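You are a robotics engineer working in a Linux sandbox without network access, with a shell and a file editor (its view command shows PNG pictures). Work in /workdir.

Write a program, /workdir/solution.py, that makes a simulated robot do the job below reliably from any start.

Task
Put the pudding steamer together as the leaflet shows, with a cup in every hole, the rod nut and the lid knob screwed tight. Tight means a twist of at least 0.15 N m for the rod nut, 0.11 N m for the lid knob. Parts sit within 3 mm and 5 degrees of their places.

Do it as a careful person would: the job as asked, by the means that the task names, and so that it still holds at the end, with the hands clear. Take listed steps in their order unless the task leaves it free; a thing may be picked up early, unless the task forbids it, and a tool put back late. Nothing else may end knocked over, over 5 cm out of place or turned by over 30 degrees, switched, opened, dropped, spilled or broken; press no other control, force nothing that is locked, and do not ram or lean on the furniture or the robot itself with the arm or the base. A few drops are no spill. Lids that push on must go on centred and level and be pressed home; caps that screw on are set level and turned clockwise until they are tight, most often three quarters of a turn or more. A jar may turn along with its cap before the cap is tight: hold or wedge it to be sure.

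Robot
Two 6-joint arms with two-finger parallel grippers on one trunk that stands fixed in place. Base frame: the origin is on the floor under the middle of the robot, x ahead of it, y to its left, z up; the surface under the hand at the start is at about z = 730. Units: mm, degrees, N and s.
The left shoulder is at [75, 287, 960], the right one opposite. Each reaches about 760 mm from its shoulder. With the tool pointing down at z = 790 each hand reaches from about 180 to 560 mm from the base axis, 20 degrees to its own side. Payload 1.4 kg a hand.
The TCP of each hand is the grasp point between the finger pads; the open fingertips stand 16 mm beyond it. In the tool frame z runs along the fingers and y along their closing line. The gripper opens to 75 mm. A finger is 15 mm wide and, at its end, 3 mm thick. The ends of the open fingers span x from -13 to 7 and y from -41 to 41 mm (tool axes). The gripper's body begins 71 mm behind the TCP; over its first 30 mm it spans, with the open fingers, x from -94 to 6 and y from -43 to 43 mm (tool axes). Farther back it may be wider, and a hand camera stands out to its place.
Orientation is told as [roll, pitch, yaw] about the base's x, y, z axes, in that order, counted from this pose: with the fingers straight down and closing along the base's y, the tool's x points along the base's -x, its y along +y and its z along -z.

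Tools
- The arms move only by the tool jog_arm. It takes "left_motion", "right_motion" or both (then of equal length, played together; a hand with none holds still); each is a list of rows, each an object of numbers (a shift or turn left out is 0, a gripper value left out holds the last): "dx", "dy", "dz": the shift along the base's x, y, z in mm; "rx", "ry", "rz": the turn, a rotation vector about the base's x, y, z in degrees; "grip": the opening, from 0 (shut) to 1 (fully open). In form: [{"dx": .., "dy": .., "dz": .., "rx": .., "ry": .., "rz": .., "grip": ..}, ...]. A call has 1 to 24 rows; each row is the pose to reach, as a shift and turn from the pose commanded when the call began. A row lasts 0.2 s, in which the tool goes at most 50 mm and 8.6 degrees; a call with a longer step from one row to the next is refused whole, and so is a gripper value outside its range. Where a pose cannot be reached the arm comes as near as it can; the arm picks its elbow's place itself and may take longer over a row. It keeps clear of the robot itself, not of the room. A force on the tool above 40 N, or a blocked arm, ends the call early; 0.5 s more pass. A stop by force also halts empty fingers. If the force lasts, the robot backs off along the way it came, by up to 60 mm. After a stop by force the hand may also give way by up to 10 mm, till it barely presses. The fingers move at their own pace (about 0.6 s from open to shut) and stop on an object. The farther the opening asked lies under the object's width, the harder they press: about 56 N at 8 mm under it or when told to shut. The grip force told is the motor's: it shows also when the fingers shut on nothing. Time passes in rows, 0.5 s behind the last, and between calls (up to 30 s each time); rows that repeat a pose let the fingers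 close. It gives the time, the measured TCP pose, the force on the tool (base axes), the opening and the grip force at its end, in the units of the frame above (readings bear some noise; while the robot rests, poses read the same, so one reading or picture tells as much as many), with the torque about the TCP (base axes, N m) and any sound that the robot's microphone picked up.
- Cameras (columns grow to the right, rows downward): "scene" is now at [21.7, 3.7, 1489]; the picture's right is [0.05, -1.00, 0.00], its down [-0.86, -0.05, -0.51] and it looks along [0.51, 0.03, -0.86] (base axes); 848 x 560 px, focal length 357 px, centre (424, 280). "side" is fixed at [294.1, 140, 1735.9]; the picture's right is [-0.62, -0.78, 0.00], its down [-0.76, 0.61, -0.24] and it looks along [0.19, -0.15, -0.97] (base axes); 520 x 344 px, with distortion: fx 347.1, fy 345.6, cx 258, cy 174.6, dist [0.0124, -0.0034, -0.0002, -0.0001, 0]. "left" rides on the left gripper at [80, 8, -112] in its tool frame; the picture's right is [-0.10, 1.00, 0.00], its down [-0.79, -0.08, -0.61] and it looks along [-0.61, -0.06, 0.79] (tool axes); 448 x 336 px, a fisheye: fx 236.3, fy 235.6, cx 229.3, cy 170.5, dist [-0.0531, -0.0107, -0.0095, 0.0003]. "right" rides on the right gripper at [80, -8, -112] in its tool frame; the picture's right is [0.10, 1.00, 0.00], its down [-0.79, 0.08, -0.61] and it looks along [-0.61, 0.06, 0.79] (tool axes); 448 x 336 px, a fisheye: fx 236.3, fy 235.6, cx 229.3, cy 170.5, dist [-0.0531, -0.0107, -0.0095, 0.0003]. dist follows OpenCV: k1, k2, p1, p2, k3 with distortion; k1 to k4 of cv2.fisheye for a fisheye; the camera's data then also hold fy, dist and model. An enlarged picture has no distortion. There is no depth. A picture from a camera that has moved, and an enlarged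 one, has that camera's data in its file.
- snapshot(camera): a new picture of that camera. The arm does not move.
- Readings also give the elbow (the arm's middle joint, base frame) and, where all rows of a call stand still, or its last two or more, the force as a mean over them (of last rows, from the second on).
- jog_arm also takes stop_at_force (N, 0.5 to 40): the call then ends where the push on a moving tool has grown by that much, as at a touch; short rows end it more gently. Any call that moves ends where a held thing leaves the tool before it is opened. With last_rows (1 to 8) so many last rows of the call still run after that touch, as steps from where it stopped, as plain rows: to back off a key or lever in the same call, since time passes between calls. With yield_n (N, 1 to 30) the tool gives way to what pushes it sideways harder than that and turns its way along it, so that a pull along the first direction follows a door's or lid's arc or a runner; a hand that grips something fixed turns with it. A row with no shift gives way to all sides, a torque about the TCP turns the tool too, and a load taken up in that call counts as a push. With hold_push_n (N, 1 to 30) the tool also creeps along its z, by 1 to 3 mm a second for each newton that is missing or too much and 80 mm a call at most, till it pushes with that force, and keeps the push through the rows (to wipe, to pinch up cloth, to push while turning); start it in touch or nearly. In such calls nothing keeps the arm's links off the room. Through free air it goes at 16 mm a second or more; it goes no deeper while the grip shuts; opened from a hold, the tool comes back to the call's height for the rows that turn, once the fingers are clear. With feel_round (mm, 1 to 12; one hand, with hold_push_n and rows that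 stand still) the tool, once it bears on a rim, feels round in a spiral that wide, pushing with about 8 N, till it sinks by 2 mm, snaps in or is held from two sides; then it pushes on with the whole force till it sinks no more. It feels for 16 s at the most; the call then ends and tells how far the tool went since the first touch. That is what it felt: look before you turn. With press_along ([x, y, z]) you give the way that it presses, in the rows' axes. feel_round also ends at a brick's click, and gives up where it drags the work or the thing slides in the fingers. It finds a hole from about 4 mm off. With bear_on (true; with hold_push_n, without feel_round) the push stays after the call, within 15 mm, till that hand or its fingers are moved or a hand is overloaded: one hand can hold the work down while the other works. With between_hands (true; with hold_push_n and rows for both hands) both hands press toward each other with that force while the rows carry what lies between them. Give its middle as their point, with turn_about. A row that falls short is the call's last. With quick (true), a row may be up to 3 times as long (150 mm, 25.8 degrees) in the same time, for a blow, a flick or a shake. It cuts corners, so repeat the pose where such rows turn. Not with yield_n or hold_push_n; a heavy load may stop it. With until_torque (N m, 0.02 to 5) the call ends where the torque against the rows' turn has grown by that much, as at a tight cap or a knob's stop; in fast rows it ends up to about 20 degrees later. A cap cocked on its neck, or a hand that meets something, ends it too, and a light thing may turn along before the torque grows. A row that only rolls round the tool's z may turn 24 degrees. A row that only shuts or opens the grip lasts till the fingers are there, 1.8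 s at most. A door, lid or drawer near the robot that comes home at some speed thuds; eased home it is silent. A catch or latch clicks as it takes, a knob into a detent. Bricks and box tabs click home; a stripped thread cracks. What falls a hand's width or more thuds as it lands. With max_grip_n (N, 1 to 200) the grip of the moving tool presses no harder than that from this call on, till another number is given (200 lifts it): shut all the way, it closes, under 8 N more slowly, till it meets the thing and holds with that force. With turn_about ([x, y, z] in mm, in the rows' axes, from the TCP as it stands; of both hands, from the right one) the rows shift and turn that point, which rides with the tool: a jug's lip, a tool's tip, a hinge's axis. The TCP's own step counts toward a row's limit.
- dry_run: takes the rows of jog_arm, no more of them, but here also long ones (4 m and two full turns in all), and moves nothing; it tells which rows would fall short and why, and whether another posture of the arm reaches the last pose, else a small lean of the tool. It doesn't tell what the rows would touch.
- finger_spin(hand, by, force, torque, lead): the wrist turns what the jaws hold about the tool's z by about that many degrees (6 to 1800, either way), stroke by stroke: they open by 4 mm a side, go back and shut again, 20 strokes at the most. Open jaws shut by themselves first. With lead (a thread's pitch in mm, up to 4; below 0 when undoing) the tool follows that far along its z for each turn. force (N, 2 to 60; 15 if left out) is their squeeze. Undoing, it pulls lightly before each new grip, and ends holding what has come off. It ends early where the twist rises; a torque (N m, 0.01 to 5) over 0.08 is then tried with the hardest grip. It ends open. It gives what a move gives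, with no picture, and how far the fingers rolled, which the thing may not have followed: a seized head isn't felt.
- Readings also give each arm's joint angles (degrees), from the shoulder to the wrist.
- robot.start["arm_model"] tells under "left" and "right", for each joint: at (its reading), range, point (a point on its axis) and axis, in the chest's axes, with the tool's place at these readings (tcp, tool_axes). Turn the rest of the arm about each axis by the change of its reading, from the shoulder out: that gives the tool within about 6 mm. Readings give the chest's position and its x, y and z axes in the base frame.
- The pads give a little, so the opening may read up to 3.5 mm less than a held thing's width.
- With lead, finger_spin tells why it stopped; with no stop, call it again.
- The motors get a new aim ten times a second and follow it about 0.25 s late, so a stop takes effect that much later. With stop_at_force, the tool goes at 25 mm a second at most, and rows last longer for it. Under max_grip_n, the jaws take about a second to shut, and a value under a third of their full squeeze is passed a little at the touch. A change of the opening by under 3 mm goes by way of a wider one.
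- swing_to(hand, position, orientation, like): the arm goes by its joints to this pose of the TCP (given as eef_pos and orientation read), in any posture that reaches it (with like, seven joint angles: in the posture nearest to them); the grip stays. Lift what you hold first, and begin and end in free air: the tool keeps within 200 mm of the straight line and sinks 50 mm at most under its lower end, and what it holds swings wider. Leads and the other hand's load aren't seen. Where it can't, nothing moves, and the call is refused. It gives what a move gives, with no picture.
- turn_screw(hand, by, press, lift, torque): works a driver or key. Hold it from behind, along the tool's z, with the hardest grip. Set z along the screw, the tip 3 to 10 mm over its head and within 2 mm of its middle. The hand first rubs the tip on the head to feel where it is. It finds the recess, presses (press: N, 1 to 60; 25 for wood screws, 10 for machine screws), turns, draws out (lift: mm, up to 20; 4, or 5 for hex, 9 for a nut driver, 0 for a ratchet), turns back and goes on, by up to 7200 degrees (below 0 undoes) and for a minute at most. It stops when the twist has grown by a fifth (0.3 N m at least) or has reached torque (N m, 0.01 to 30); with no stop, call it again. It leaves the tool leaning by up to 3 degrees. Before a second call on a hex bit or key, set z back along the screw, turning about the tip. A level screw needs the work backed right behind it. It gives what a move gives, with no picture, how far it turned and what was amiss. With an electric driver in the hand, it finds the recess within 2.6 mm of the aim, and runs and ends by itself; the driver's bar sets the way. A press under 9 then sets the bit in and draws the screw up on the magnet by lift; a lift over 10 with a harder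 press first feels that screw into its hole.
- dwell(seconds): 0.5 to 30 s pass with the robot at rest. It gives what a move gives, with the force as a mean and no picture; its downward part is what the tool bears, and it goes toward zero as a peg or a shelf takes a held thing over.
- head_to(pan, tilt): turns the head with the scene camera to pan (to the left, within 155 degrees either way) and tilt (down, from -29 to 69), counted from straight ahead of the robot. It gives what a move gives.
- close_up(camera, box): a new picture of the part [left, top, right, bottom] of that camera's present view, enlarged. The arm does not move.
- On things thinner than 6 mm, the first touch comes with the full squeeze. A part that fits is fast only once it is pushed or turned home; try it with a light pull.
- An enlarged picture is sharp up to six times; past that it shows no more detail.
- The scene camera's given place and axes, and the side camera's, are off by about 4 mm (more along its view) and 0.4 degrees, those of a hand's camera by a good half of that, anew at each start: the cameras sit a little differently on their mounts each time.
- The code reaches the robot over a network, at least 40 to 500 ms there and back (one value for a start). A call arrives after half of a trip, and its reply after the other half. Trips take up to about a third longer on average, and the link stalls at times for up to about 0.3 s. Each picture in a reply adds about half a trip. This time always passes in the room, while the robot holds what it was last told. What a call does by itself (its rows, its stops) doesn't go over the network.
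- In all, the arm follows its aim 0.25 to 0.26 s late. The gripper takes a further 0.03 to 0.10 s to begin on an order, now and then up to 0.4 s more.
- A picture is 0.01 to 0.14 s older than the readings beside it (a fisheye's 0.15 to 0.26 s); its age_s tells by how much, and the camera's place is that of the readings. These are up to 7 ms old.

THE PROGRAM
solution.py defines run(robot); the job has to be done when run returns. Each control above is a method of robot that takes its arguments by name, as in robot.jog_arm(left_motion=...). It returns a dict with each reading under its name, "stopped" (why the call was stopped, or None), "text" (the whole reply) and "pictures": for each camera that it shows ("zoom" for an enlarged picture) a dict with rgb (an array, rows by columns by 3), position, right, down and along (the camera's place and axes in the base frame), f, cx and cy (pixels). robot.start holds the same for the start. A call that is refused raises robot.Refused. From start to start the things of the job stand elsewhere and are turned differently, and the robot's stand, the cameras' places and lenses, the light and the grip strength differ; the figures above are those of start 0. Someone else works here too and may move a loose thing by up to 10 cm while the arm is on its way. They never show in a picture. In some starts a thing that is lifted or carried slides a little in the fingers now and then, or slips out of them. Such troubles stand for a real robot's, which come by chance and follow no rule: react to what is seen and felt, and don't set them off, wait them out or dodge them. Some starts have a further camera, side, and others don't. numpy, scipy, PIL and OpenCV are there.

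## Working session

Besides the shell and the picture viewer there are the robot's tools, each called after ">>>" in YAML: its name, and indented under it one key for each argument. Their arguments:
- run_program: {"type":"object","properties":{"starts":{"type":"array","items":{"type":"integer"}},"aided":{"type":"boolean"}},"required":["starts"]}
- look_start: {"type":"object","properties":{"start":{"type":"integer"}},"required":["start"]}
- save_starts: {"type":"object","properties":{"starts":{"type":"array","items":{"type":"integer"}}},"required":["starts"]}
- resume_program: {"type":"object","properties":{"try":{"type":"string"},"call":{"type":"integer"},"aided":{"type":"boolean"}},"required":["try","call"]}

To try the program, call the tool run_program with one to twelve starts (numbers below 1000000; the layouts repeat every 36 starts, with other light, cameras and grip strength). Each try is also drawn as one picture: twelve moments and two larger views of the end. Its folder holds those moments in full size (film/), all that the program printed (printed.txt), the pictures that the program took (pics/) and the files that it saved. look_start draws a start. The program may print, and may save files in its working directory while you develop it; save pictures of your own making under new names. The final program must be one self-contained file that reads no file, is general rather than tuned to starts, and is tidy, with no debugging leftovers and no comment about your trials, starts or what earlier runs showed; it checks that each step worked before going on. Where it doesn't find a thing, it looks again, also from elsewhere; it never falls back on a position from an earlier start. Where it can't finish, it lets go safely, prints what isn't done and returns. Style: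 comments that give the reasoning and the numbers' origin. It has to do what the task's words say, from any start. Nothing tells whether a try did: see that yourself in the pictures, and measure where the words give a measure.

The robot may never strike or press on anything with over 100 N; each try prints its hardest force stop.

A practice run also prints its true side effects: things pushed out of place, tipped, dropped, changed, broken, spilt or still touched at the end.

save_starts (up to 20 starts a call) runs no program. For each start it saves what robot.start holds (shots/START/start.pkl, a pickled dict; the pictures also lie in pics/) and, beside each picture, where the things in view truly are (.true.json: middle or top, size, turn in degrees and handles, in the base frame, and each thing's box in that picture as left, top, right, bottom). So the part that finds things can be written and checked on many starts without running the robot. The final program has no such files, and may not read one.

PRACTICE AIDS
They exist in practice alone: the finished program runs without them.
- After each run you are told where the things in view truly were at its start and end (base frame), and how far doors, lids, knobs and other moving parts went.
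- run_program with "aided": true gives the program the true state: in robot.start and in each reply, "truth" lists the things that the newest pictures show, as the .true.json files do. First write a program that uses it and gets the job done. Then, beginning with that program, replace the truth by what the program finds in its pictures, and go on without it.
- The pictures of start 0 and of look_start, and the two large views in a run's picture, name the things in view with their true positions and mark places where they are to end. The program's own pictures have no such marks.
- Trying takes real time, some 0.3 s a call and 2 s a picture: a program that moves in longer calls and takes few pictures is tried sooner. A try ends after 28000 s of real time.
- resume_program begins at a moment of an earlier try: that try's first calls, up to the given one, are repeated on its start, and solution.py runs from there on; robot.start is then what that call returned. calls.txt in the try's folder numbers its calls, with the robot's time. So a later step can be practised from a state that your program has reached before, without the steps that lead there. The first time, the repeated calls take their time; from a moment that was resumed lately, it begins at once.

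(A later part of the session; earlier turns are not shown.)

```bash
cd /workdir; cat src/s3_vision.py
```

```text
# ======================================================================================
# Seeing. Everything is measured in one way: the edges of known shapes are drawn into a
# picture, and the poses that are free are changed till they lie on the picture's edges.
# ======================================================================================

class Picture:
    """One picture with its lens, and its edges at several scales."""

    def __init__(self, data):
        self.rgb = np.asarray(data["rgb"])
        self.height, self.width = self.rgb.shape[:2]
        self.focal = np.array([data["f"], data.get("fy", data["f"])], float)
        self.centre = np.array([data["cx"], data["cy"]], float) - 0.5  # told from a pixel's corner
        self.fisheye = data["dist"] if data.get("model") == "fisheye" else None
        left, _, right = np.linalg.svd(np.array([data["right"], data["down"], data["along"]]).T)
        self.pose = pose(left @ right, data["position"])
        # Brightness, and blue against red: the hue tells steel from the board and from wood
        # even where they are equally bright. Red and green weigh most, as the board is blue.
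        red, green, blue = np.moveaxis(self.rgb.astype(np.float32), 2, 0)
        self.tones = np.dstack([0.5 * red + 0.4 * green + 0.1 * blue, 0.9 * (blue - red)])
        self.slopes = self.slopes_of(self.tones, 0.8)
        self.fields = {}

    @staticmethod
    def slopes_of(tones, blur):
        smooth = cv2.GaussianBlur(tones, (0, 0), blur)
        return np.dstack([cv2.Scharr(smooth, cv2.CV_32F, 1, 0), cv2.Scharr(smooth, cv2.CV_32F, 0, 1)]) / 32

    def field(self, level):
        """Edge directions at 1 / 2^level of the size: two channels unsigned, two signed."""
        if level not in self.fields:
            tones = self.tones
            for _ in range(level):
                tones = cv2.pyrDown(tones)
            slopes = self.slopes_of(tones, 0.7)
            across, along = slopes[..., :2], slopes[..., 2:]
            power = (slopes ** 2).sum(2) + 4.0 ** 2  # grain gives slopes of up to about 4 levels a pixel
            field = np.dstack([(across ** 2 - along ** 2).sum(2) / power, 2 * (across * along).sum(2) / power,
                               across[..., 0] / np.sqrt(power), along[..., 0] / np.sqrt(power)])
            self.fields[level] = cv2.GaussianBlur(field, (0, 0), 0.8)
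        return self.fields[level]

    def project(self, points):
        """Pixels of points given in the camera's axes; those out of the lens's field land far outside."""
        flat, depth = points[..., :2], points[..., 2:]
        if self.fisheye is None:
            return np.where(depth > 5, self.centre + self.focal * flat / np.maximum(depth, 5), -1e4)
        radius = np.linalg.norm(flat, axis=-1, keepdims=True) + 1e-9
        angle = np.arctan2(radius, depth)
        bent = angle * (1 + sum(k * angle ** (2 * i + 2) for i, k in enumerate(self.fisheye)))
        return np.where(angle < 1.0, self.centre + self.focal * flat * bent / radius, -1e4)  # black from 1.03 rad on

    def inside(self, pixels, margin=3):
        return ((pixels > margin) & (pixels < [self.width - 1 - margin, self.height - 1 - margin])).all(-1)


def sample(image, pixels):
    """Values of an image at a two-dimensional array of pixels."""
    return cv2.remap(image, pixels.astype(np.float32), None, cv2.INTER_LINEAR, borderMode=cv2.BORDER_CONSTANT)


class Freedom:
    """How some bodies may have moved together: each column of the basis is one standard deviation."""

    def __init__(self, bodies, basis, pivot=None):
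        self.bodies = bodies
        self.pivot = bodies[0].pose[:3, 3].copy() if pivot is None else pivot
        basis = np.asarray(basis, float)
        self.basis = np.diag(basis)[:, basis > 0] if basis.ndim == 1 else basis


class Fit:
    """The poses that make the drawn edges of some parts meet the edges in pictures from one camera.
    Screens only hide things. Minor freedoms are too small to be searched; they only take up small errors."""

    def __init__(self, pictures, camera, parts, freedoms, screens=(), minor=()):
        self.pictures, self.camera, self.parts, self.screens = pictures, camera, list(parts), list(screens)
        self.freedoms, self.major = list(freedoms) + list(minor), len(freedoms)
        self.columns = np.cumsum([0] + [freedom.basis.shape[1] for freedom in self.freedoms])
        self.state = np.zeros(self.columns[-1])  # in standard deviations
        self.spread = np.eye(len(self.state))
        self.views = []

    def pose_of(self, body, minor=True):
        result = body.pose
        for index in reversed(range(len(self.freedoms) if minor else self.major)):
            freedom, state = self.freedoms[index], self.state[self.columns[index]:self.columns[index + 1]]
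            if body in freedom.bodies:
                result = nudged(result, freedom.basis @ state, freedom.pivot)
        return result

    def draw(self):
        """Find the edge points in sight, their pixels, and how these move with the state."""
        camera = self.pose_of(self.camera)
        eye, to_camera = camera[:3, 3], inverse(camera)
        poses = {body: self.pose_of(body) for body in self.parts + self.screens}
        edges = [part.shape.edges_from(poses[part], eye) for part in self.parts]
        owner = np.repeat(np.arange(len(edges)), [len(rows) for rows in edges])
        edges = np.concatenate(edges)
        wanted = np.any([picture.inside(picture.project(carry(to_camera, edges[:, PLACE])))
                         for picture in self.pictures], axis=0)
        for body, frame in poses.items():
            if body in self.parts and isinstance(body.shape, Gripper):
                continue  # only its outline is drawn
            back = inverse(frame)
            wanted[wanted] = ~body.shape.hides(carry(back, edges[wanted, PROBE]), carry(back, eye))
        edges, owner = edges[wanted], owner[wanted]
        motion = np.zeros((len(edges), 3, len(self.state)))
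        for freedom, first, last in zip(self.freedoms, self.columns, self.columns[1:]):
            share = np.array([float(part in freedom.bodies) - (self.camera in freedom.bodies) for part in self.parts])
            lever = (edges[:, PLACE] - freedom.pivot)[:, :, None]
            swept = np.cross(np.radians(freedom.basis[3:])[None], lever, axis=1)
            motion[:, :, first:last] = share[owner, None, None] * (freedom.basis[:3] + swept)
        self.views = []
        for picture in self.pictures:
            pixels = picture.project(carry(to_camera, edges[:, PLACE]))
            seen = picture.inside(pixels)
            rows, pixels = edges[seen], pixels[seen]
            lens = np.stack([picture.project(carry(to_camera, rows[:, PLACE] + 0.01 * axis)) - pixels
                             for axis in np.eye(3)], axis=2) / 0.01
            normal = unit(np.einsum("nij,nj->ni", lens, rows[:, TANGENT])) @ [[0, 1], [-1, 0]]
            normal *= np.where(np.einsum("ni,nij,nj->n", normal, lens, rows[:, INWARD]) < 0, -1, 1)[:, None]
            self.views.append(dict(picture=picture, pixels=pixels, normal=normal, owner=owner[seen],
                                   motion=lens @ motion[seen], edges=rows,
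                                   noise=np.hypot(0.3, rows[:, SLACK] * np.linalg.norm(lens, axis=(1, 2)) / 1.4)))

    def score(self, steps, blur):
        """How well edges of the right direction lie under the drawn ones, for each trial step."""
        total, count = np.zeros(len(steps)), 0
        for view in self.views:
            if not len(view["pixels"]):
                continue
            every = slice(None, None, 1 + len(view["pixels"]) // 250)
            zoom = view["picture"].focal[0] / min(picture.focal[0] for picture in self.pictures)
            level = int(np.clip(np.round(np.log2(blur * zoom)), 0, 4))
            pixels = view["pixels"][every] + np.einsum("nij,kj->kni", view["motion"][every], steps, optimize=True)
            x, y = view["normal"][every].T
            shade = view["edges"][every, SHADE]
            wanted = np.stack([x * x - y * y, 2 * x * y, shade * x, shade * y], 1).astype(np.float32)
            total += sample(view["picture"].field(level), pixels / 2 ** level).reshape(len(steps), -1) @ wanted.ravel()
            count += len(wanted)
        return total / max(count, 1)

    def search(self):
        """Try random states from the whole doubt, then ever nearer round the best, on ever finer edges."""
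        self.draw()
        widest = min(picture.focal[0] for picture in self.pictures)
        rows = np.concatenate([np.einsum("ni,nij->nj", view["normal"], view["motion"])
                               * widest / view["picture"].focal[0] for view in self.views])
        if len(rows) < 8:
            return self
        rows[:, self.columns[self.major]:] = 0
        power, ways = np.linalg.eigh(rows.T @ rows / len(rows))
        power, ways = power[-self.columns[self.major]:], ways[:, -self.columns[self.major]:]
        effect = np.sqrt(np.maximum(power, 1e-9))  # pixels for one standard deviation along each way
        finest = widest / max(picture.focal[0] for picture in self.pictures)
        blur, seeds, width = max(effect.max() / 4, finest), np.zeros((1, len(effect))), 1.3 * np.ones(len(effect))
        tries = int(np.clip(150 * np.prod(np.maximum(effect / blur, 1)), 200, 5000))
        while True:
            steps = seeds[:, None] + RANDOM.normal(size=(len(seeds), tries, len(effect))) * width * (effect > blur / 3)
            steps[:, 0] = seeds
            steps = steps.reshape(-1, len(effect))
            merit = self.score(steps @ ways.T, blur) - 0.004 * ((self.state + steps @ ways.T) ** 2).sum(1)
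            order = np.argsort(-merit)
            kept = [order[0]]
            for index in order[1:300]:
                if len(kept) < 8 and np.linalg.norm((steps[kept] - steps[index]) * effect, axis=1).min() > 1.5 * blur:
                    kept.append(index)
            if blur < 0.75 * finest:
                break
            seeds, tries, width, blur = steps[kept], 120, np.minimum(0.7, 0.6 * blur / effect), blur * 0.6
        self.state = self.state + ways @ steps[order[0]]
        return self

    @staticmethod
    def match(view, reach):
        """Distance along each normal to the likeliest edge within reach, and that edge's strength."""
        offsets = np.linspace(-1, 1, 25) * reach[:, None]
        slopes = sample(view["picture"].slopes, view["pixels"][:, None] + offsets[..., None] * view["normal"][:, None])
        x, y = view["normal"].T[:, :, None, None]
        across, along = slopes[..., :2] * x + slopes[..., 2:] * y, slopes[..., 2:] * x - slopes[..., :2] * y
        strength = np.linalg.norm(across, axis=2)
        merit = np.sqrt(np.maximum(strength - np.linalg.norm(along, axis=2), 0))
        merit *= np.where(across[..., 0] * view["edges"][:, SHADE, None] < 0, 0.4, 1.0)
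        merit *= np.exp(-(offsets / reach[:, None]) ** 2)
        peak = (strength[:, 1:-1] >= strength[:, :-2]) & (strength[:, 1:-1] > strength[:, 2:])
        best, each = (merit[:, 1:-1] * peak).argmax(1) + 1, np.arange(len(reach))
        before, at, after = (strength[each, best + k] for k in (-1, 0, 1))
        fine = np.clip(0.5 * (before - after) / (before - 2 * at + after - 1e-9), -1, 1) * reach / 12
        found = peak[each, best - 1] & (at > 1.5 * np.linalg.norm(along[each, best], axis=1))
        return offsets[each, best] + fine, at * found

    def refine(self, reaches=(5, 3.5, 2.5, 2, 2)):
        """Least squares on the distances to the nearest edges; those far off count for little."""
        for reach in reaches:
            self.draw()
            self.views = [view for view in self.views if len(view["pixels"])]
            if not self.views:
                break
            for view in self.views:
                view["gap"], view["strength"] = self.match(view, reach + 1.5 * view["noise"])
                view["rows"] = np.einsum("ni,nij->nj", view["normal"], view["motion"])
            rows, gap, noise, strength, owner = (np.concatenate([view[key] for view in self.views])
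                                                 for key in ("rows", "gap", "noise", "strength", "owner"))
            # A part's errors go together, so however many points it has, they count as 30 at most.
            trust = strength ** 2 / (strength ** 2 + 5.0 ** 2)
            trust *= np.minimum(1, 30 / (np.bincount(owner, trust) + 1e-9))[owner] / noise ** 2
            step = np.zeros(len(self.state))
            for tolerance in (0.6 * reach, 0.4 * reach, 0.25 * reach, 0.2 * reach):
                weight = trust / (1 + ((gap - rows @ step) / (tolerance + 1.5 * noise)) ** 2) ** 2
                self.spread = np.linalg.inv(rows.T @ (rows * weight[:, None]) + np.eye(len(step)))
                step = self.spread @ (rows.T @ (weight * gap) - self.state)
            self.state = self.state + step
            for view in self.views:
                view["met"] = (view["strength"] > 2.5) & (abs(view["gap"] - view["rows"] @ step) < 0.4 + 1.5 * view["noise"])
        return self

    def count(self, part):
        return sum(int((view["owner"] == self.parts.index(part)).sum()) for view in self.views)

    def support(self, part):
        """The share of a part's edge points in sight that lie on an edge of the picture."""
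        met = sum(int(view["met"][view["owner"] == self.parts.index(part)].sum()) for view in self.views)
        return met / max(self.count(part), 10)
```

```bash
cd /workdir; cat src/s5_survey.py src/s6_scene.py
```

```text
# ======================================================================================
# Finding the parts with the head's camera. Colour tells where something lies, and the
# edges tell what it is and how it lies.
# ======================================================================================

TILE = np.array([212, 140])  # a part of the head's picture that comes back enlarged four times


def warmth(picture):
    """The logarithm of red over blue. Its differences do not depend on light or colour cast."""
    logs = np.log(cv2.GaussianBlur(picture.rgb.astype(np.float32), (0, 0), 1.0) + 3)
    return logs[..., 0] - logs[..., 2]


def level_grid(frame, near, far, half_width, spacing):
    """Points on a level rectangle that runs along a frame's x."""
    x, y = np.meshgrid(np.arange(near, far, spacing), np.arange(-half_width, half_width, spacing), indexing="ij")
    return carry(frame, np.dstack([x, y, 0 * x]))


def seen_at(picture, camera, image, points):
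    """What an image of the picture's size shows at these points."""
    return sample(image, picture.project(carry(inverse(camera.pose), points)))


def find_board(picture, camera):
    """The board is the one large blue thing on the table."""
    grid = level_grid(pose(place=(TABLE + BOARD_THICKNESS) * UP), 100, 1000, 700, 4.0)
    view = seen_at(picture, camera, warmth(picture), grid)
    blue = np.float32(view < np.percentile(view, 3) + 0.25)
    size = np.int32(BOARD_HALF[::-1] / 2)
    filled = 2 * cv2.boxFilter(blue, -1, tuple(size), normalize=False) - cv2.boxFilter(blue, -1, tuple(size + 16), normalize=False)
    board = Body(pose(place=grid[np.unravel_index(filled.argmax(), filled.shape)]), "board")
    fit = Fit([picture], camera, [board], [Freedom([board], [12, 12, 0, 0, 0, 3])]).search().refine()
    if fit.support(board) < 0.4:
        raise Trouble("the board is not in sight")
    board.pose = fit.pose_of(board)
    return board


def mosaic(link, wide, camera, points):
    """One enlarged picture that holds all these points, put together from close-ups of the head's picture."""
    pixels = wide.project(carry(inverse(camera.pose), points))
    size = np.array([wide.width, wide.height])
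    count = np.minimum(np.ceil(np.ptp(pixels, axis=0) / TILE), size // TILE).astype(int)
    corner = np.clip((pixels.min(0) + pixels.max(0) - count * TILE) / 2, 0, size - count * TILE).astype(int)
    tiles = []
    for row, column in np.ndindex(*count[::-1]):
        left, top = corner + TILE * [column, row]
        tile = link.close_up("scene", [left, top, left + TILE[0], top + TILE[1]])
        exposure = wide.rgb[top:top + TILE[1], left:left + TILE[0]].mean((0, 1)) / np.mean(tile["rgb"], (0, 1))
        tiles.append(dict(tile, rgb=tile["rgb"] * exposure))  # each close-up has an exposure of its own
    rgb = np.vstack([np.hstack([tile["rgb"] for tile in tiles[k:k + count[0]]]) for k in range(0, len(tiles), count[0])])
    return Picture(dict(tiles[0], rgb=rgb * 130 / rgb.mean()))  # as bright as the edges' thresholds expect


STOCK = {"pan": 1, "lid": 1, "footed tier": 1, "flat tier": 1, "cup": 6, "knob": 1, "tube": 1, "nut": 1}
LARGE = ("pan", "lid", "footed tier", "flat tier")
# The height of the face that shows as a patch of colour; steel walls only mirror what they stand on.
FACES = {"pan": 40, "lid": 62, "footed tier": 26, "flat tier": 2, "cup": 28, "knob": 22, "tube": 38, "nut": 14}
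PERIODS = {"pan": 180, "footed tier": 120, "flat tier": 120}  # after this turn they look the same again
# How a small part may lean: first as it lies on its side, then as it does on the board's edge.
LEANS = {"cup": (69, 22, 45, 95), "knob": (70, 90, 22, 45), "tube": (90, 70, 20), "nut": (90, 65, 25)}


class Survey:
    """The search for parts in one picture."""

    def __init__(self, scene, picture, camera, known):
        self.scene, self.picture, self.camera, self.known = scene, picture, camera, list(known)
        self.eye = camera.pose[:3, 3]
        self.grid = level_grid(scene.board.pose, -BOARD_HALF[0] - 85, BOARD_HALF[0] + 130, BOARD_HALF[1] + 110, 2.0)
        warm = warmth(picture)
        warm -= np.median(seen_at(picture, camera, warm, self.grid)[scene.ground(self.grid) > TABLE])
        # Against the board, grey things measure 0.17 to 0.6, the wood 0.86 and brass over 1.3. The opening
        # takes away the grey seam in which the board's blue and the wood's brown mix.
        grey = cv2.morphologyEx(np.float32((warm > 0.17) & (warm < 0.62)), cv2.MORPH_OPEN, np.ones((3, 3)))
        self.grey, self.brass = (seen_at(picture, camera, cv2.blur(mask, (3, 3)), self.grid) for mask in (grey, np.float32(warm > 1.3)))
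        for part in known:
            self.explain(part)

    def cover(self, part):
        """The cells of the grid that a part hides."""
        points = part.skin()
        points = self.eye + (points - self.eye) * (self.grid[0, 0, 2] - self.eye[2]) / (points[:, 2:] - self.eye[2])
        cells = (points - self.grid[0, 0]) @ self.scene.board.pose[:3, 1::-1] / 2
        mask = cv2.fillConvexPoly(np.zeros_like(self.grey), cv2.convexHull(np.int32(np.round(cells))), 1)
        return cv2.dilate(mask, np.ones((3, 3)))

    def explain(self, part):
        rest = 1 - self.cover(part)
        self.grey, self.brass = self.grey * rest, self.brass * rest

    def patches(self, mask, radii):
        """The middles of round patches with these radii, the clearest first."""
        merit = np.zeros_like(mask)
        for radius in radii:
            reach = np.hypot(*np.mgrid[-radius - 6:radius + 7, -radius - 6:radius + 7]) * 2
            disc, halo = np.float32(reach < radius), np.float32((reach > 1.25 * radius + 2) & (reach < 1.25 * radius + 12))
            merit = np.maximum(merit, np.sqrt(radius) * cv2.filter2D(mask, -1, disc / disc.sum() - 1.2 * halo / halo.sum()))
        for _ in range(24):
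            cell = np.unravel_index(merit.argmax(), merit.shape)
            if merit[cell] < 0.6:
                return
            near = np.linalg.norm(self.grid - self.grid[cell], axis=2) < 1.2 * max(radii)
            merit[near] = 0
            yield self.grid[cell], near

    def settle(self, part):
        """Slide a part along the line of sight till it rests on what is under it."""
        sight = unit(part.middle() - self.eye)
        shifts = np.arange(-40, 60, 1.0)[:, None] * sight / -sight[2]
        skin = part.skin()
        points = skin[skin[:, 2] < skin[:, 2].min() + 14] + shifts[:, None]
        gaps = (points[..., 2] - self.scene.ground(points, -2.5)).min(1)
        first = np.argmax(gaps < 0.5)
        part.pose = shifted(part.pose, shifts[first] + max(gaps[first], -0.5) * sight / -sight[2])
        return part

    def guesses(self, name, point):
        """A part in all the ways it may lie, with its patch of colour on the line of sight through the point."""
        turns = [rz(yaw) for yaw in range(0, PERIODS.get(name, 1), 5)]
        if name not in LARGE:
            turns += [rx(180)] + [rz(way) @ ry(lean) for lean in LEANS[name] for way in range(0, 360, 15)]
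        for axes in turns:
            middle = SHAPES[name].height / 2
            face = middle * axes[:, 2] + (FACES[name] - middle) * abs(axes[2, 2]) * UP
            yield self.settle(Body(pose(axes, point - face), name))

    def fit(self, part, doubt):
        near = [other for other in self.known if length(other.place() - part.place()) < 200]
        return Fit([self.picture], self.camera, [part], [Freedom([part], doubt, part.middle())], near + [self.scene.board])

    def adjust(self, part):
        """Bring a part that is placed within a few mm onto its edges. Returns the share of them that it meets."""
        straddles = np.ptp(self.scene.ground(part.skin())) > 0
        upright = abs(part.pose[2, 2]) > 0.999 and not (straddles and part.name == "footed tier")
        lean = 0 if upright else 7
        for search in (True, False):
            fit = self.fit(part, [2.5, 2.5, 0, lean, lean, 6 if part.name in PERIODS else lean])
            fit = (fit.search() if search else fit).refine()
            part.pose = fit.pose_of(part)
            self.settle(part)
        part.doubt = np.array([1, 1, 0.3 + lean / 7, 0.2 + lean / 2, 0.2 + lean / 2, 1 + lean / 2])
        return fit.support(part)

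    def oddness(self, part):
        """How much speaks against a part's lying this way: parts mostly stand, and lean only on the board's edge."""
        ground = self.scene.ground(part.skin())
        if part.pose[2, 2] > 0.999:
            return 0.2 * (part.place()[2] - self.scene.ground(part.place()) > 4)
        rests = part.name in LEANS and min(abs(lean_of(part.pose) - lean) for lean in (LEANS[part.name][0], 180)) < 8
        return 0.06 if rests or np.ptp(ground) > 0 else 0.15

    def recognise(self, names, point, patch):
        """The part that best explains a patch of colour, and how well."""
        found = []
        for name in names:
            reach = 24 if name in LARGE else 12
            steps = np.array(list(itertools.product(np.arange(-reach, reach + 1, 2.0), repeat=2)))
            ranked = []
            for part in self.guesses(name, point):
                fit = self.fit(part, [1, 1, 0, 0, 0, 0])
                fit.draw()
                scores = fit.score(steps, 3)
                part.pose = shifted(part.pose, [*steps[scores.argmax()], 0])
                ranked.append((scores.max(), part))
            for part in {ranked[0][1], *(part for _, part in sorted(ranked, key=lambda entry: -entry[0])[:4])}:
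                support = self.adjust(part)
                left_over = (patch * (1 - self.cover(part))).sum() / (patch.sum() + 10)
                found.append((support - left_over - self.oddness(part), part))
                self.log(part, support, left_over)
        return max(found, key=lambda entry: entry[0])

    def log(self, *words):
        pass

    def search(self, wanted):
        """Look for these parts, the large ones first, as they may hide the others. Returns those found."""
        found, wanted = [], list(wanted)
        for names, colour, radii in ((LARGE, "grey", (70,)), (("nut",), "brass", (11,)), (("cup", "knob", "tube"), "grey", (8, 15, 24))):
            doubtful = []
            for point, near in self.patches(getattr(self, colour), radii):
                missing, patch = [name for name in names if name in wanted], getattr(self, colour) * near
                if missing and patch.sum() > 5:
                    merit, part = self.recognise(missing, point, patch)
                    self.log(part, merit)
                    if merit > 0.6:
                        self.accept(part, wanted, found)
                    elif merit > 0.35:
                        doubtful.append((merit, part))
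            for _, part in sorted(doubtful, key=lambda entry: -entry[0]):
                if part.name in wanted and all(length(part.middle() - other.middle()) > 20 for other in self.known):
                    self.accept(part, wanted, found)
        return found

    def accept(self, part, wanted, found):
        wanted.remove(part.name)
        found.append(part)
        self.known.append(part)
        self.explain(part)
# How far the parts that carry others usually slide and turn at a touch: three shifts and three turns.
PLAY = {"pan": [1, 1, 0, 0, 0, 1], "footed tier": [1.5, 1.5, 0, 0, 0, 2], "flat tier": [0, 0, 0, 0, 0, 3],
        "lid": [1, 1, 0, 0, 0, 0]}


class Scene:
    def __init__(self, link):
        self.link, self.board, self.parts, self.lifted = link, None, [], []

    def resting(self):
        return [self.board] + [part for part in self.parts if part not in self.lifted]

    def lift(self, part):
        self.lifted.append(part)

    def named(self, name):
        return [part for part in self.parts if part.name == name]

    def load_of(self, base):
        """A part with all that has been fitted to it."""
        return [base] + [rider for part in self.parts if part.on is base for rider in self.load_of(part)]

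    def play(self, scale=1.0):
        """How the pan and the parts in it may have been pushed about since they were last seen."""
        return [Freedom(self.load_of(part), scale * np.array(PLAY[part.name]))
                for part in self.load_of(self.named("pan")[0]) if part.name in PLAY]

    def ground(self, points, margin=1.0):
        """The height of what lies under these points: the board, the table, or nothing in front of it."""
        local = carry(inverse(self.board.pose), points)
        on_board = (abs(local[..., :2]) < BOARD_HALF + margin).all(-1)
        return np.where(on_board, TABLE + BOARD_THICKNESS, np.where(local[..., 0] < -BOARD_HALF[0] - 85, 0, TABLE))

    def distance(self, points, spare=()):
        least = (points[:, 2] - self.ground(points)).min() + 2
        # The robot itself: the shelf that carries its arms ends at x = 160, and each arm turns on a post.
        least = min(least, points[:, 0].min() - 160, np.hypot(points[:, 0] - 60, abs(points[:, 1]) - 300).min() - 90)
        for part in self.resting()[1:]:
            if part not in spare:
                least = min(least, part.shape.distance(carry(inverse(part.pose), points)).min() + 0.0)
        return least

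    def highest(self, start, end, reach):
        """The top of the highest thing within reach of the way from start to end."""
        way = np.linspace(start[:2], end[:2], 20)
        return max([TABLE + 60] + [part.middle()[2] + part.shape.height / 2 for part in self.resting()[1:]
                                   if np.linalg.norm(way - part.middle()[:2], axis=1).min() < reach + part.shape.radius])
```

```bash
cd /workdir; cat src/s4_arm.py
```

```text
# ======================================================================================
# The arms. Their readings are off by up to 10 mm and 6 degrees, so each arm learns its own
# errors from its camera, and all poses below are true ones unless they are called "read".
# ======================================================================================

# Joint ranges and link lengths are those of robot.start["arm_model"]; its third joint never moves.
JOINT_RANGE = np.array([[-148, 173], [-88, 118], [2, 175], [-88, 88], [2, 178], [-118, 118]], float)
UPPER_ARM, FOREARM, WRIST, HAND = 264.0, np.array([245.0, 0, 60]), 74.0, np.array([44.0, 0, 166.35])
FULL_OPENING = 75.0
FRICTION_LAG = np.array([0.12, 0.33, 0.25, 0.3, 0.28, 0.2])  # by how much each joint trails its command, as measured
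STIFFNESS = np.array([1.4, 1.4, 1.4, 0.2, 0.2, 0.2])  # N m a degree, from the torque readings against that lag

# What an arm's errors are made of, each with its usual size and its spread. The load is the hand's own
# weight: it bends the joints, and lays the two last ones against one side of their play.
ERROR_GROUPS = dict(zero=([0, 0, 1, 0, 0, 0], [1.5, 1.5, 1.8, 2.2, 1.5, 2.2]), bend=([0, -0.2, 0.7, 1, 3], [0.3, 0.5, 1, 1, 3]),
                    play=([0, 0], [0.2, 0.2]), frame=([2, 0, 0, 0, -0.8, 0], [5, 5, 4, 0.4, 0.4, 0.5]),
                    tool=([0] * 6, [1.2, 1.2, 1.2, 0.3, 0.3, 0.3]), local=([0] * 6, [0.9, 0.9, 0.7, 0.2, 0.2, 0.2]))
USUAL_ERRORS, ERROR_SPREAD = (np.concatenate(column).astype(float) for column in zip(*ERROR_GROUPS.values()))
LOCAL = slice(-6, None)  # what no joint error explains holds only near the posture in which it was seen


class Link:
    """The robot, with its newest readings."""

    def __init__(self, robot):
        self.robot, self.readings = robot, robot.start

    def call(self, control, **arguments):
        try:
            reply = getattr(self.robot, control)(**arguments)
        except self.robot.Refused as refusal:
            raise Trouble(f"{control} was refused: {refusal}") from None
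        if "left_eef_pos" in reply:
            self.readings = reply
        return reply

    def snapshot(self, camera):
        return self.call("snapshot", camera=camera)["pictures"][camera]

    def close_up(self, camera, box):
        return self.call("close_up", camera=camera, box=[int(edge) for edge in box])["pictures"]["zoom"]


class Arm:
    def __init__(self, link, name):
        self.link, self.name, self.side = link, name, 1 if name == "left" else -1
        self.shoulder = np.array(link.readings["chest position"]) + [60, 300 * self.side, 0]
        self.aim = self.read()  # the pose last commanded, from which a call's rows are counted
        self.target, self.way = self.joints(), np.zeros(6)  # the posture it was meant to give; how each joint last turned
        self.errors, self.doubt = USUAL_ERRORS.copy(), np.diag(ERROR_SPREAD ** 2)
        self.seen_at = self.joints()
        self.mount = inverse(self.aim) @ Picture(link.readings["pictures"][name]).pose  # the camera, in the tool's axes
        self.held = None  # the part in the fingers, with its pose in the tool's axes

    # ---- readings ----

    def reading(self, what):
        return self.link.readings[f"{self.name}_{what}"]

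    def read(self):
        roll, pitch, yaw = self.reading("orientation")
        return pose(rz(yaw) @ ry(pitch) @ rx(roll) @ DOWN, self.reading("eef_pos"))

    def joints(self):
        joints = self.inverse_kinematics(self.read())
        return np.delete(self.reading("joint angles"), 2) if joints is None else joints

    def opening(self):
        return self.reading("width")

    def pose(self):
        return self.true_pose(self.joints())

    # ---- kinematics ----

    def chain(self, joints):
        """The tool's pose, and for joints 2 to 6 a point on the axis and the axis."""
        swivel = rz(-self.side * joints[0])
        forward = swivel @ ry(joints[1:4].sum() - 180)
        second = self.shoulder + 20 * swivel[:, 0]
        elbow = second + swivel @ ry(joints[1]) @ (UPPER_ARM * UP)
        fourth = elbow + swivel @ ry(joints[1] + joints[2] - 90) @ FOREARM
        wrist = fourth - WRIST * forward[:, 2]
        axes = forward @ rx(self.side * (joints[4] - 90)) @ rz(self.side * joints[5]) @ DOWN
        return (pose(axes, wrist + axes @ HAND), np.array([second, elbow, fourth, wrist, wrist]),
                np.array([swivel[:, 1]] * 3 + [self.side * forward[:, 0], -self.side * axes[:, 2]]))

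    def inverse_kinematics(self, read):
        wrist = read[:3, 3] - read[:3, :3] @ HAND - self.shoulder
        swivel = heading(wrist)
        rest = rz(-swivel) @ read[:3, :3] @ DOWN
        pitch = np.arctan2(rest[0, 2], rest[2, 2])
        out, up = length(wrist[:2]) - 20 + WRIST * np.sin(pitch), wrist[2] + WRIST * np.cos(pitch)
        forearm = length(FOREARM)
        cosine = (out ** 2 + up ** 2 - UPPER_ARM ** 2 - forearm ** 2) / (2 * UPPER_ARM * forearm)
        if abs(cosine) >= 1:
            return None
        bend = np.arccos(cosine)
        second = np.degrees(np.arctan2(out, up) - np.arctan2(forearm * np.sin(bend), UPPER_ARM + forearm * cosine))
        third = np.degrees(bend + np.arctan2(FOREARM[2], FOREARM[0]))
        return np.array([-self.side * swivel, second, third, np.degrees(pitch) + 180 - second - third,
                         90 - self.side * np.degrees(np.arcsin(rest[1, 2])), self.side * heading(rest[1, 1::-1])])

    def true_pose(self, joints, errors=None):
        if errors is None:
            errors = self.errors.copy()
            errors[LOCAL] *= self.nearness(joints)
        zero, bend, play, frame, tool, local = np.split(errors, [6, 11, 13, 19, 25])
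        read, points, axes = self.chain(joints)
        # The weights (N) of upper arm, forearm, wrist and hand are rough: only the course of the load matters.
        weights, places = np.array([10, 9, 4.5, 10]), np.r_[(points[:3] + points[1:4]) / 2, [carry(read, [-39, 0, -96])]]
        levers = places[None] - points[:, None]
        borne = weights * (np.arange(4) >= np.array([0, 1, 2, 3, 3])[:, None])
        load = (borne * (levers[..., 0] * axes[:, None, 1] - levers[..., 1] * axes[:, None, 0])).sum(1) / 1000
        bent = joints + zero + np.r_[0, bend * load] + np.r_[0, 0, 0, 0, play * np.tanh(load[3:] / [0.05, 0.01])]
        result = self.chain(bent)[0] @ pose(turn(tool[3:]), tool[:3])
        return nudged(nudged(result, frame, np.array([450, 0, TABLE + 100])), local)

    def nearness(self, joints):
        return np.exp(-(length(joints - self.seen_at) / 35) ** 2)

    def joints_for(self, goal, margin=0.0):
        """The joint readings that put the tool truly at the goal; None if it is out of reach."""
        read = goal
        for _ in range(3):
            joints = self.inverse_kinematics(read)
            if joints is None:
                return None
            read = goal @ inverse(self.true_pose(joints)) @ read
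        joints = self.inverse_kinematics(read)
        if joints is None or (abs(joints - JOINT_RANGE.mean(1)) > np.ptp(JOINT_RANGE, axis=1) / 2 - margin).any():
            return None
        # The elbow is straight at 14 degrees; near there the hand can hardly be steered.
        return joints if joints[2] > 20 + 3 * margin else None

    def reaches(self, *goals, margin=4.0):
        return all(self.joints_for(goal, margin) is not None for goal in goals)

    # ---- learning the errors ----

    def expect(self):
        """The tool's pose now, its covariance, and how it depends on the errors."""
        joints = self.joints()
        fade = np.ones(len(self.errors))
        fade[LOCAL] = 0.9 * self.nearness(joints)
        self.errors = self.errors * fade
        self.doubt = self.doubt * np.outer(fade, fade) + np.diag((1 - fade ** 2) * ERROR_SPREAD ** 2)
        self.seen_at = joints
        now = self.true_pose(joints, self.errors)
        slopes = np.array([step_between(now, self.true_pose(joints, self.errors + 0.05 * change)) / 0.05
                           for change in np.eye(len(self.errors))]).T
        return now, slopes @ self.doubt @ slopes.T, slopes

    def learn(self, slopes, before, step, after):
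        """Take in that the tool was seen a step from where it was expected, and its covariance shrank."""
        gain = self.doubt @ slopes.T @ np.linalg.inv(before)
        self.errors = self.errors + gain @ step
        self.doubt = self.doubt - gain @ (before - after) @ gain.T

    # ---- moving ----

    def give(self, joints):
        """The degrees by which each joint gives way when the tool presses down with 1 N."""
        tool, points, axes = self.chain(joints)
        return np.r_[0, -np.cross(axes, tool[:3, 3] - points)[:, 2]] / 1000 / STIFFNESS

    def send(self, aims, grip=None, **options):
        """Command these read poses, one a row, or more rows where a step is longer than a row may be."""
        poses = []
        for start, end in zip([self.aim] + aims, aims):
            step = step_between(start, end)
            count = 1 + int(max(length(step[:3]) / 48, length(step[3:]) / 8.4))
            poses += [nudged(start, step * (k + 1) / count) for k in range(count)]
        for first in range(0, len(poses), 24):
            rows = [dict(zip(("dx", "dy", "dz", "rx", "ry", "rz"), step_between(self.aim, aim).tolist()))
                    for aim in poses[first:first + 24]]
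            if grip is not None:
                rows[0]["grip"] = float(np.clip(grip / FULL_OPENING, 0, 1))
            reply = self.link.call("jog_arm", **{f"{self.name}_motion": rows}, **options)
            self.aim = poses[first + len(rows) - 1]
            why = reply["stopped"] or reply.get(f"{self.name} hand out of reach, approached as far as the arm can")
            if why:
                self.aim, self.target, self.way = self.read(), self.joints(), np.zeros(6)
                if "until_torque" in options and "torque" in why:
                    return why
                raise Trouble(f"the {self.name} arm stopped: {why}")

    def follow(self, postures, pace=35.0, grip=None, press=0.0, **options):
        """Go by the joints through these postures, at about pace mm and 7.5 degrees a row, pressing down with so many N.
        Each joint is commanded ahead by its friction lag."""
        aims = []
        for end in postures:
            step = step_between(self.chain(self.target)[0], self.chain(end)[0])
            count = 1 + int(max(length(step[:3]) / pace, length(step[3:]) / 7.5, abs(end - self.target).max() / 9))
            self.way = np.clip(self.way + (end - self.target) / FRICTION_LAG, -1, 1)
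            for joints in np.linspace(self.target, end, count + 1)[1:]:
                aims.append(self.chain(joints + self.way * FRICTION_LAG + press * self.give(joints))[0])
            self.target = end
        return self.send(aims + aims[-1:], grip, **options)  # the last pose twice, to be at rest for a picture

    def postures(self, goals):
        postures = [self.joints_for(goal) for goal in goals]
        if any(joints is None for joints in postures):
            raise Trouble(f"the {self.name} arm cannot reach {np.round(goals[-1][:3, 3])}")
        return postures

    @staticmethod
    def straight(start, goal):
        step = step_between(start, goal)
        count = 1 + int(max(length(step[:3]) / 15, length(step[3:]) / 7))
        return [nudged(start, step * (k + 1) / count) for k in range(count)]

    def slide(self, goal, pace=15.0, **options):
        """Go to the goal along a straight line."""
        self.follow(self.postures(self.straight(self.true_pose(self.target), goal)), pace, **options)

    def miss(self):
        """The step from where the tool was sent to where it is."""
        return step_between(self.chain(self.target)[0], self.read())

    def trim(self, share=1.0):
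        """In free air, take the miss as a fault of the command: the weight of a load, or a call that was cut short."""
        self.aim = nudged(self.aim, share * self.miss())

    def land(self, goal, tolerance=1.5, tries=4, point=(0, 0, 0), rise=8.0):
        """Bring a point of the tool to rest at its goal in free air. Returns by how far it missed, sideways.
        Each try arrives from above, as the joints only get over their sticking with a run-up."""
        end, above = self.postures([goal, shifted(goal, rise * UP)])
        run_up = np.where(above - end < -0.1, -1, 1) * np.maximum(abs(above - end), 2.5 * FRICTION_LAG)
        for attempt in range(tries):
            self.follow([end + run_up, end + run_up, end + run_up / 2, end], 7.0)
            gap = carry(self.pose(), point) - carry(goal, point)
            if length(gap) > (12 if attempt else 30):
                raise Trouble(f"the {self.name} hand is held up {length(gap):.0f} mm from its goal")
            if length(gap[:2]) < tolerance and abs(gap[2]) < 1 + tolerance:
                break
            self.trim(1.0 if length(gap) > 2.5 else 0.6)
        return length(gap[:2])

    def grip(self, opening, force=200.0):
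        """Open or shut the fingers. The command gives up its lead, or the jolt would let the joints creep on."""
        self.send([self.chain(self.target)[0]], opening, max_grip_n=force)
```

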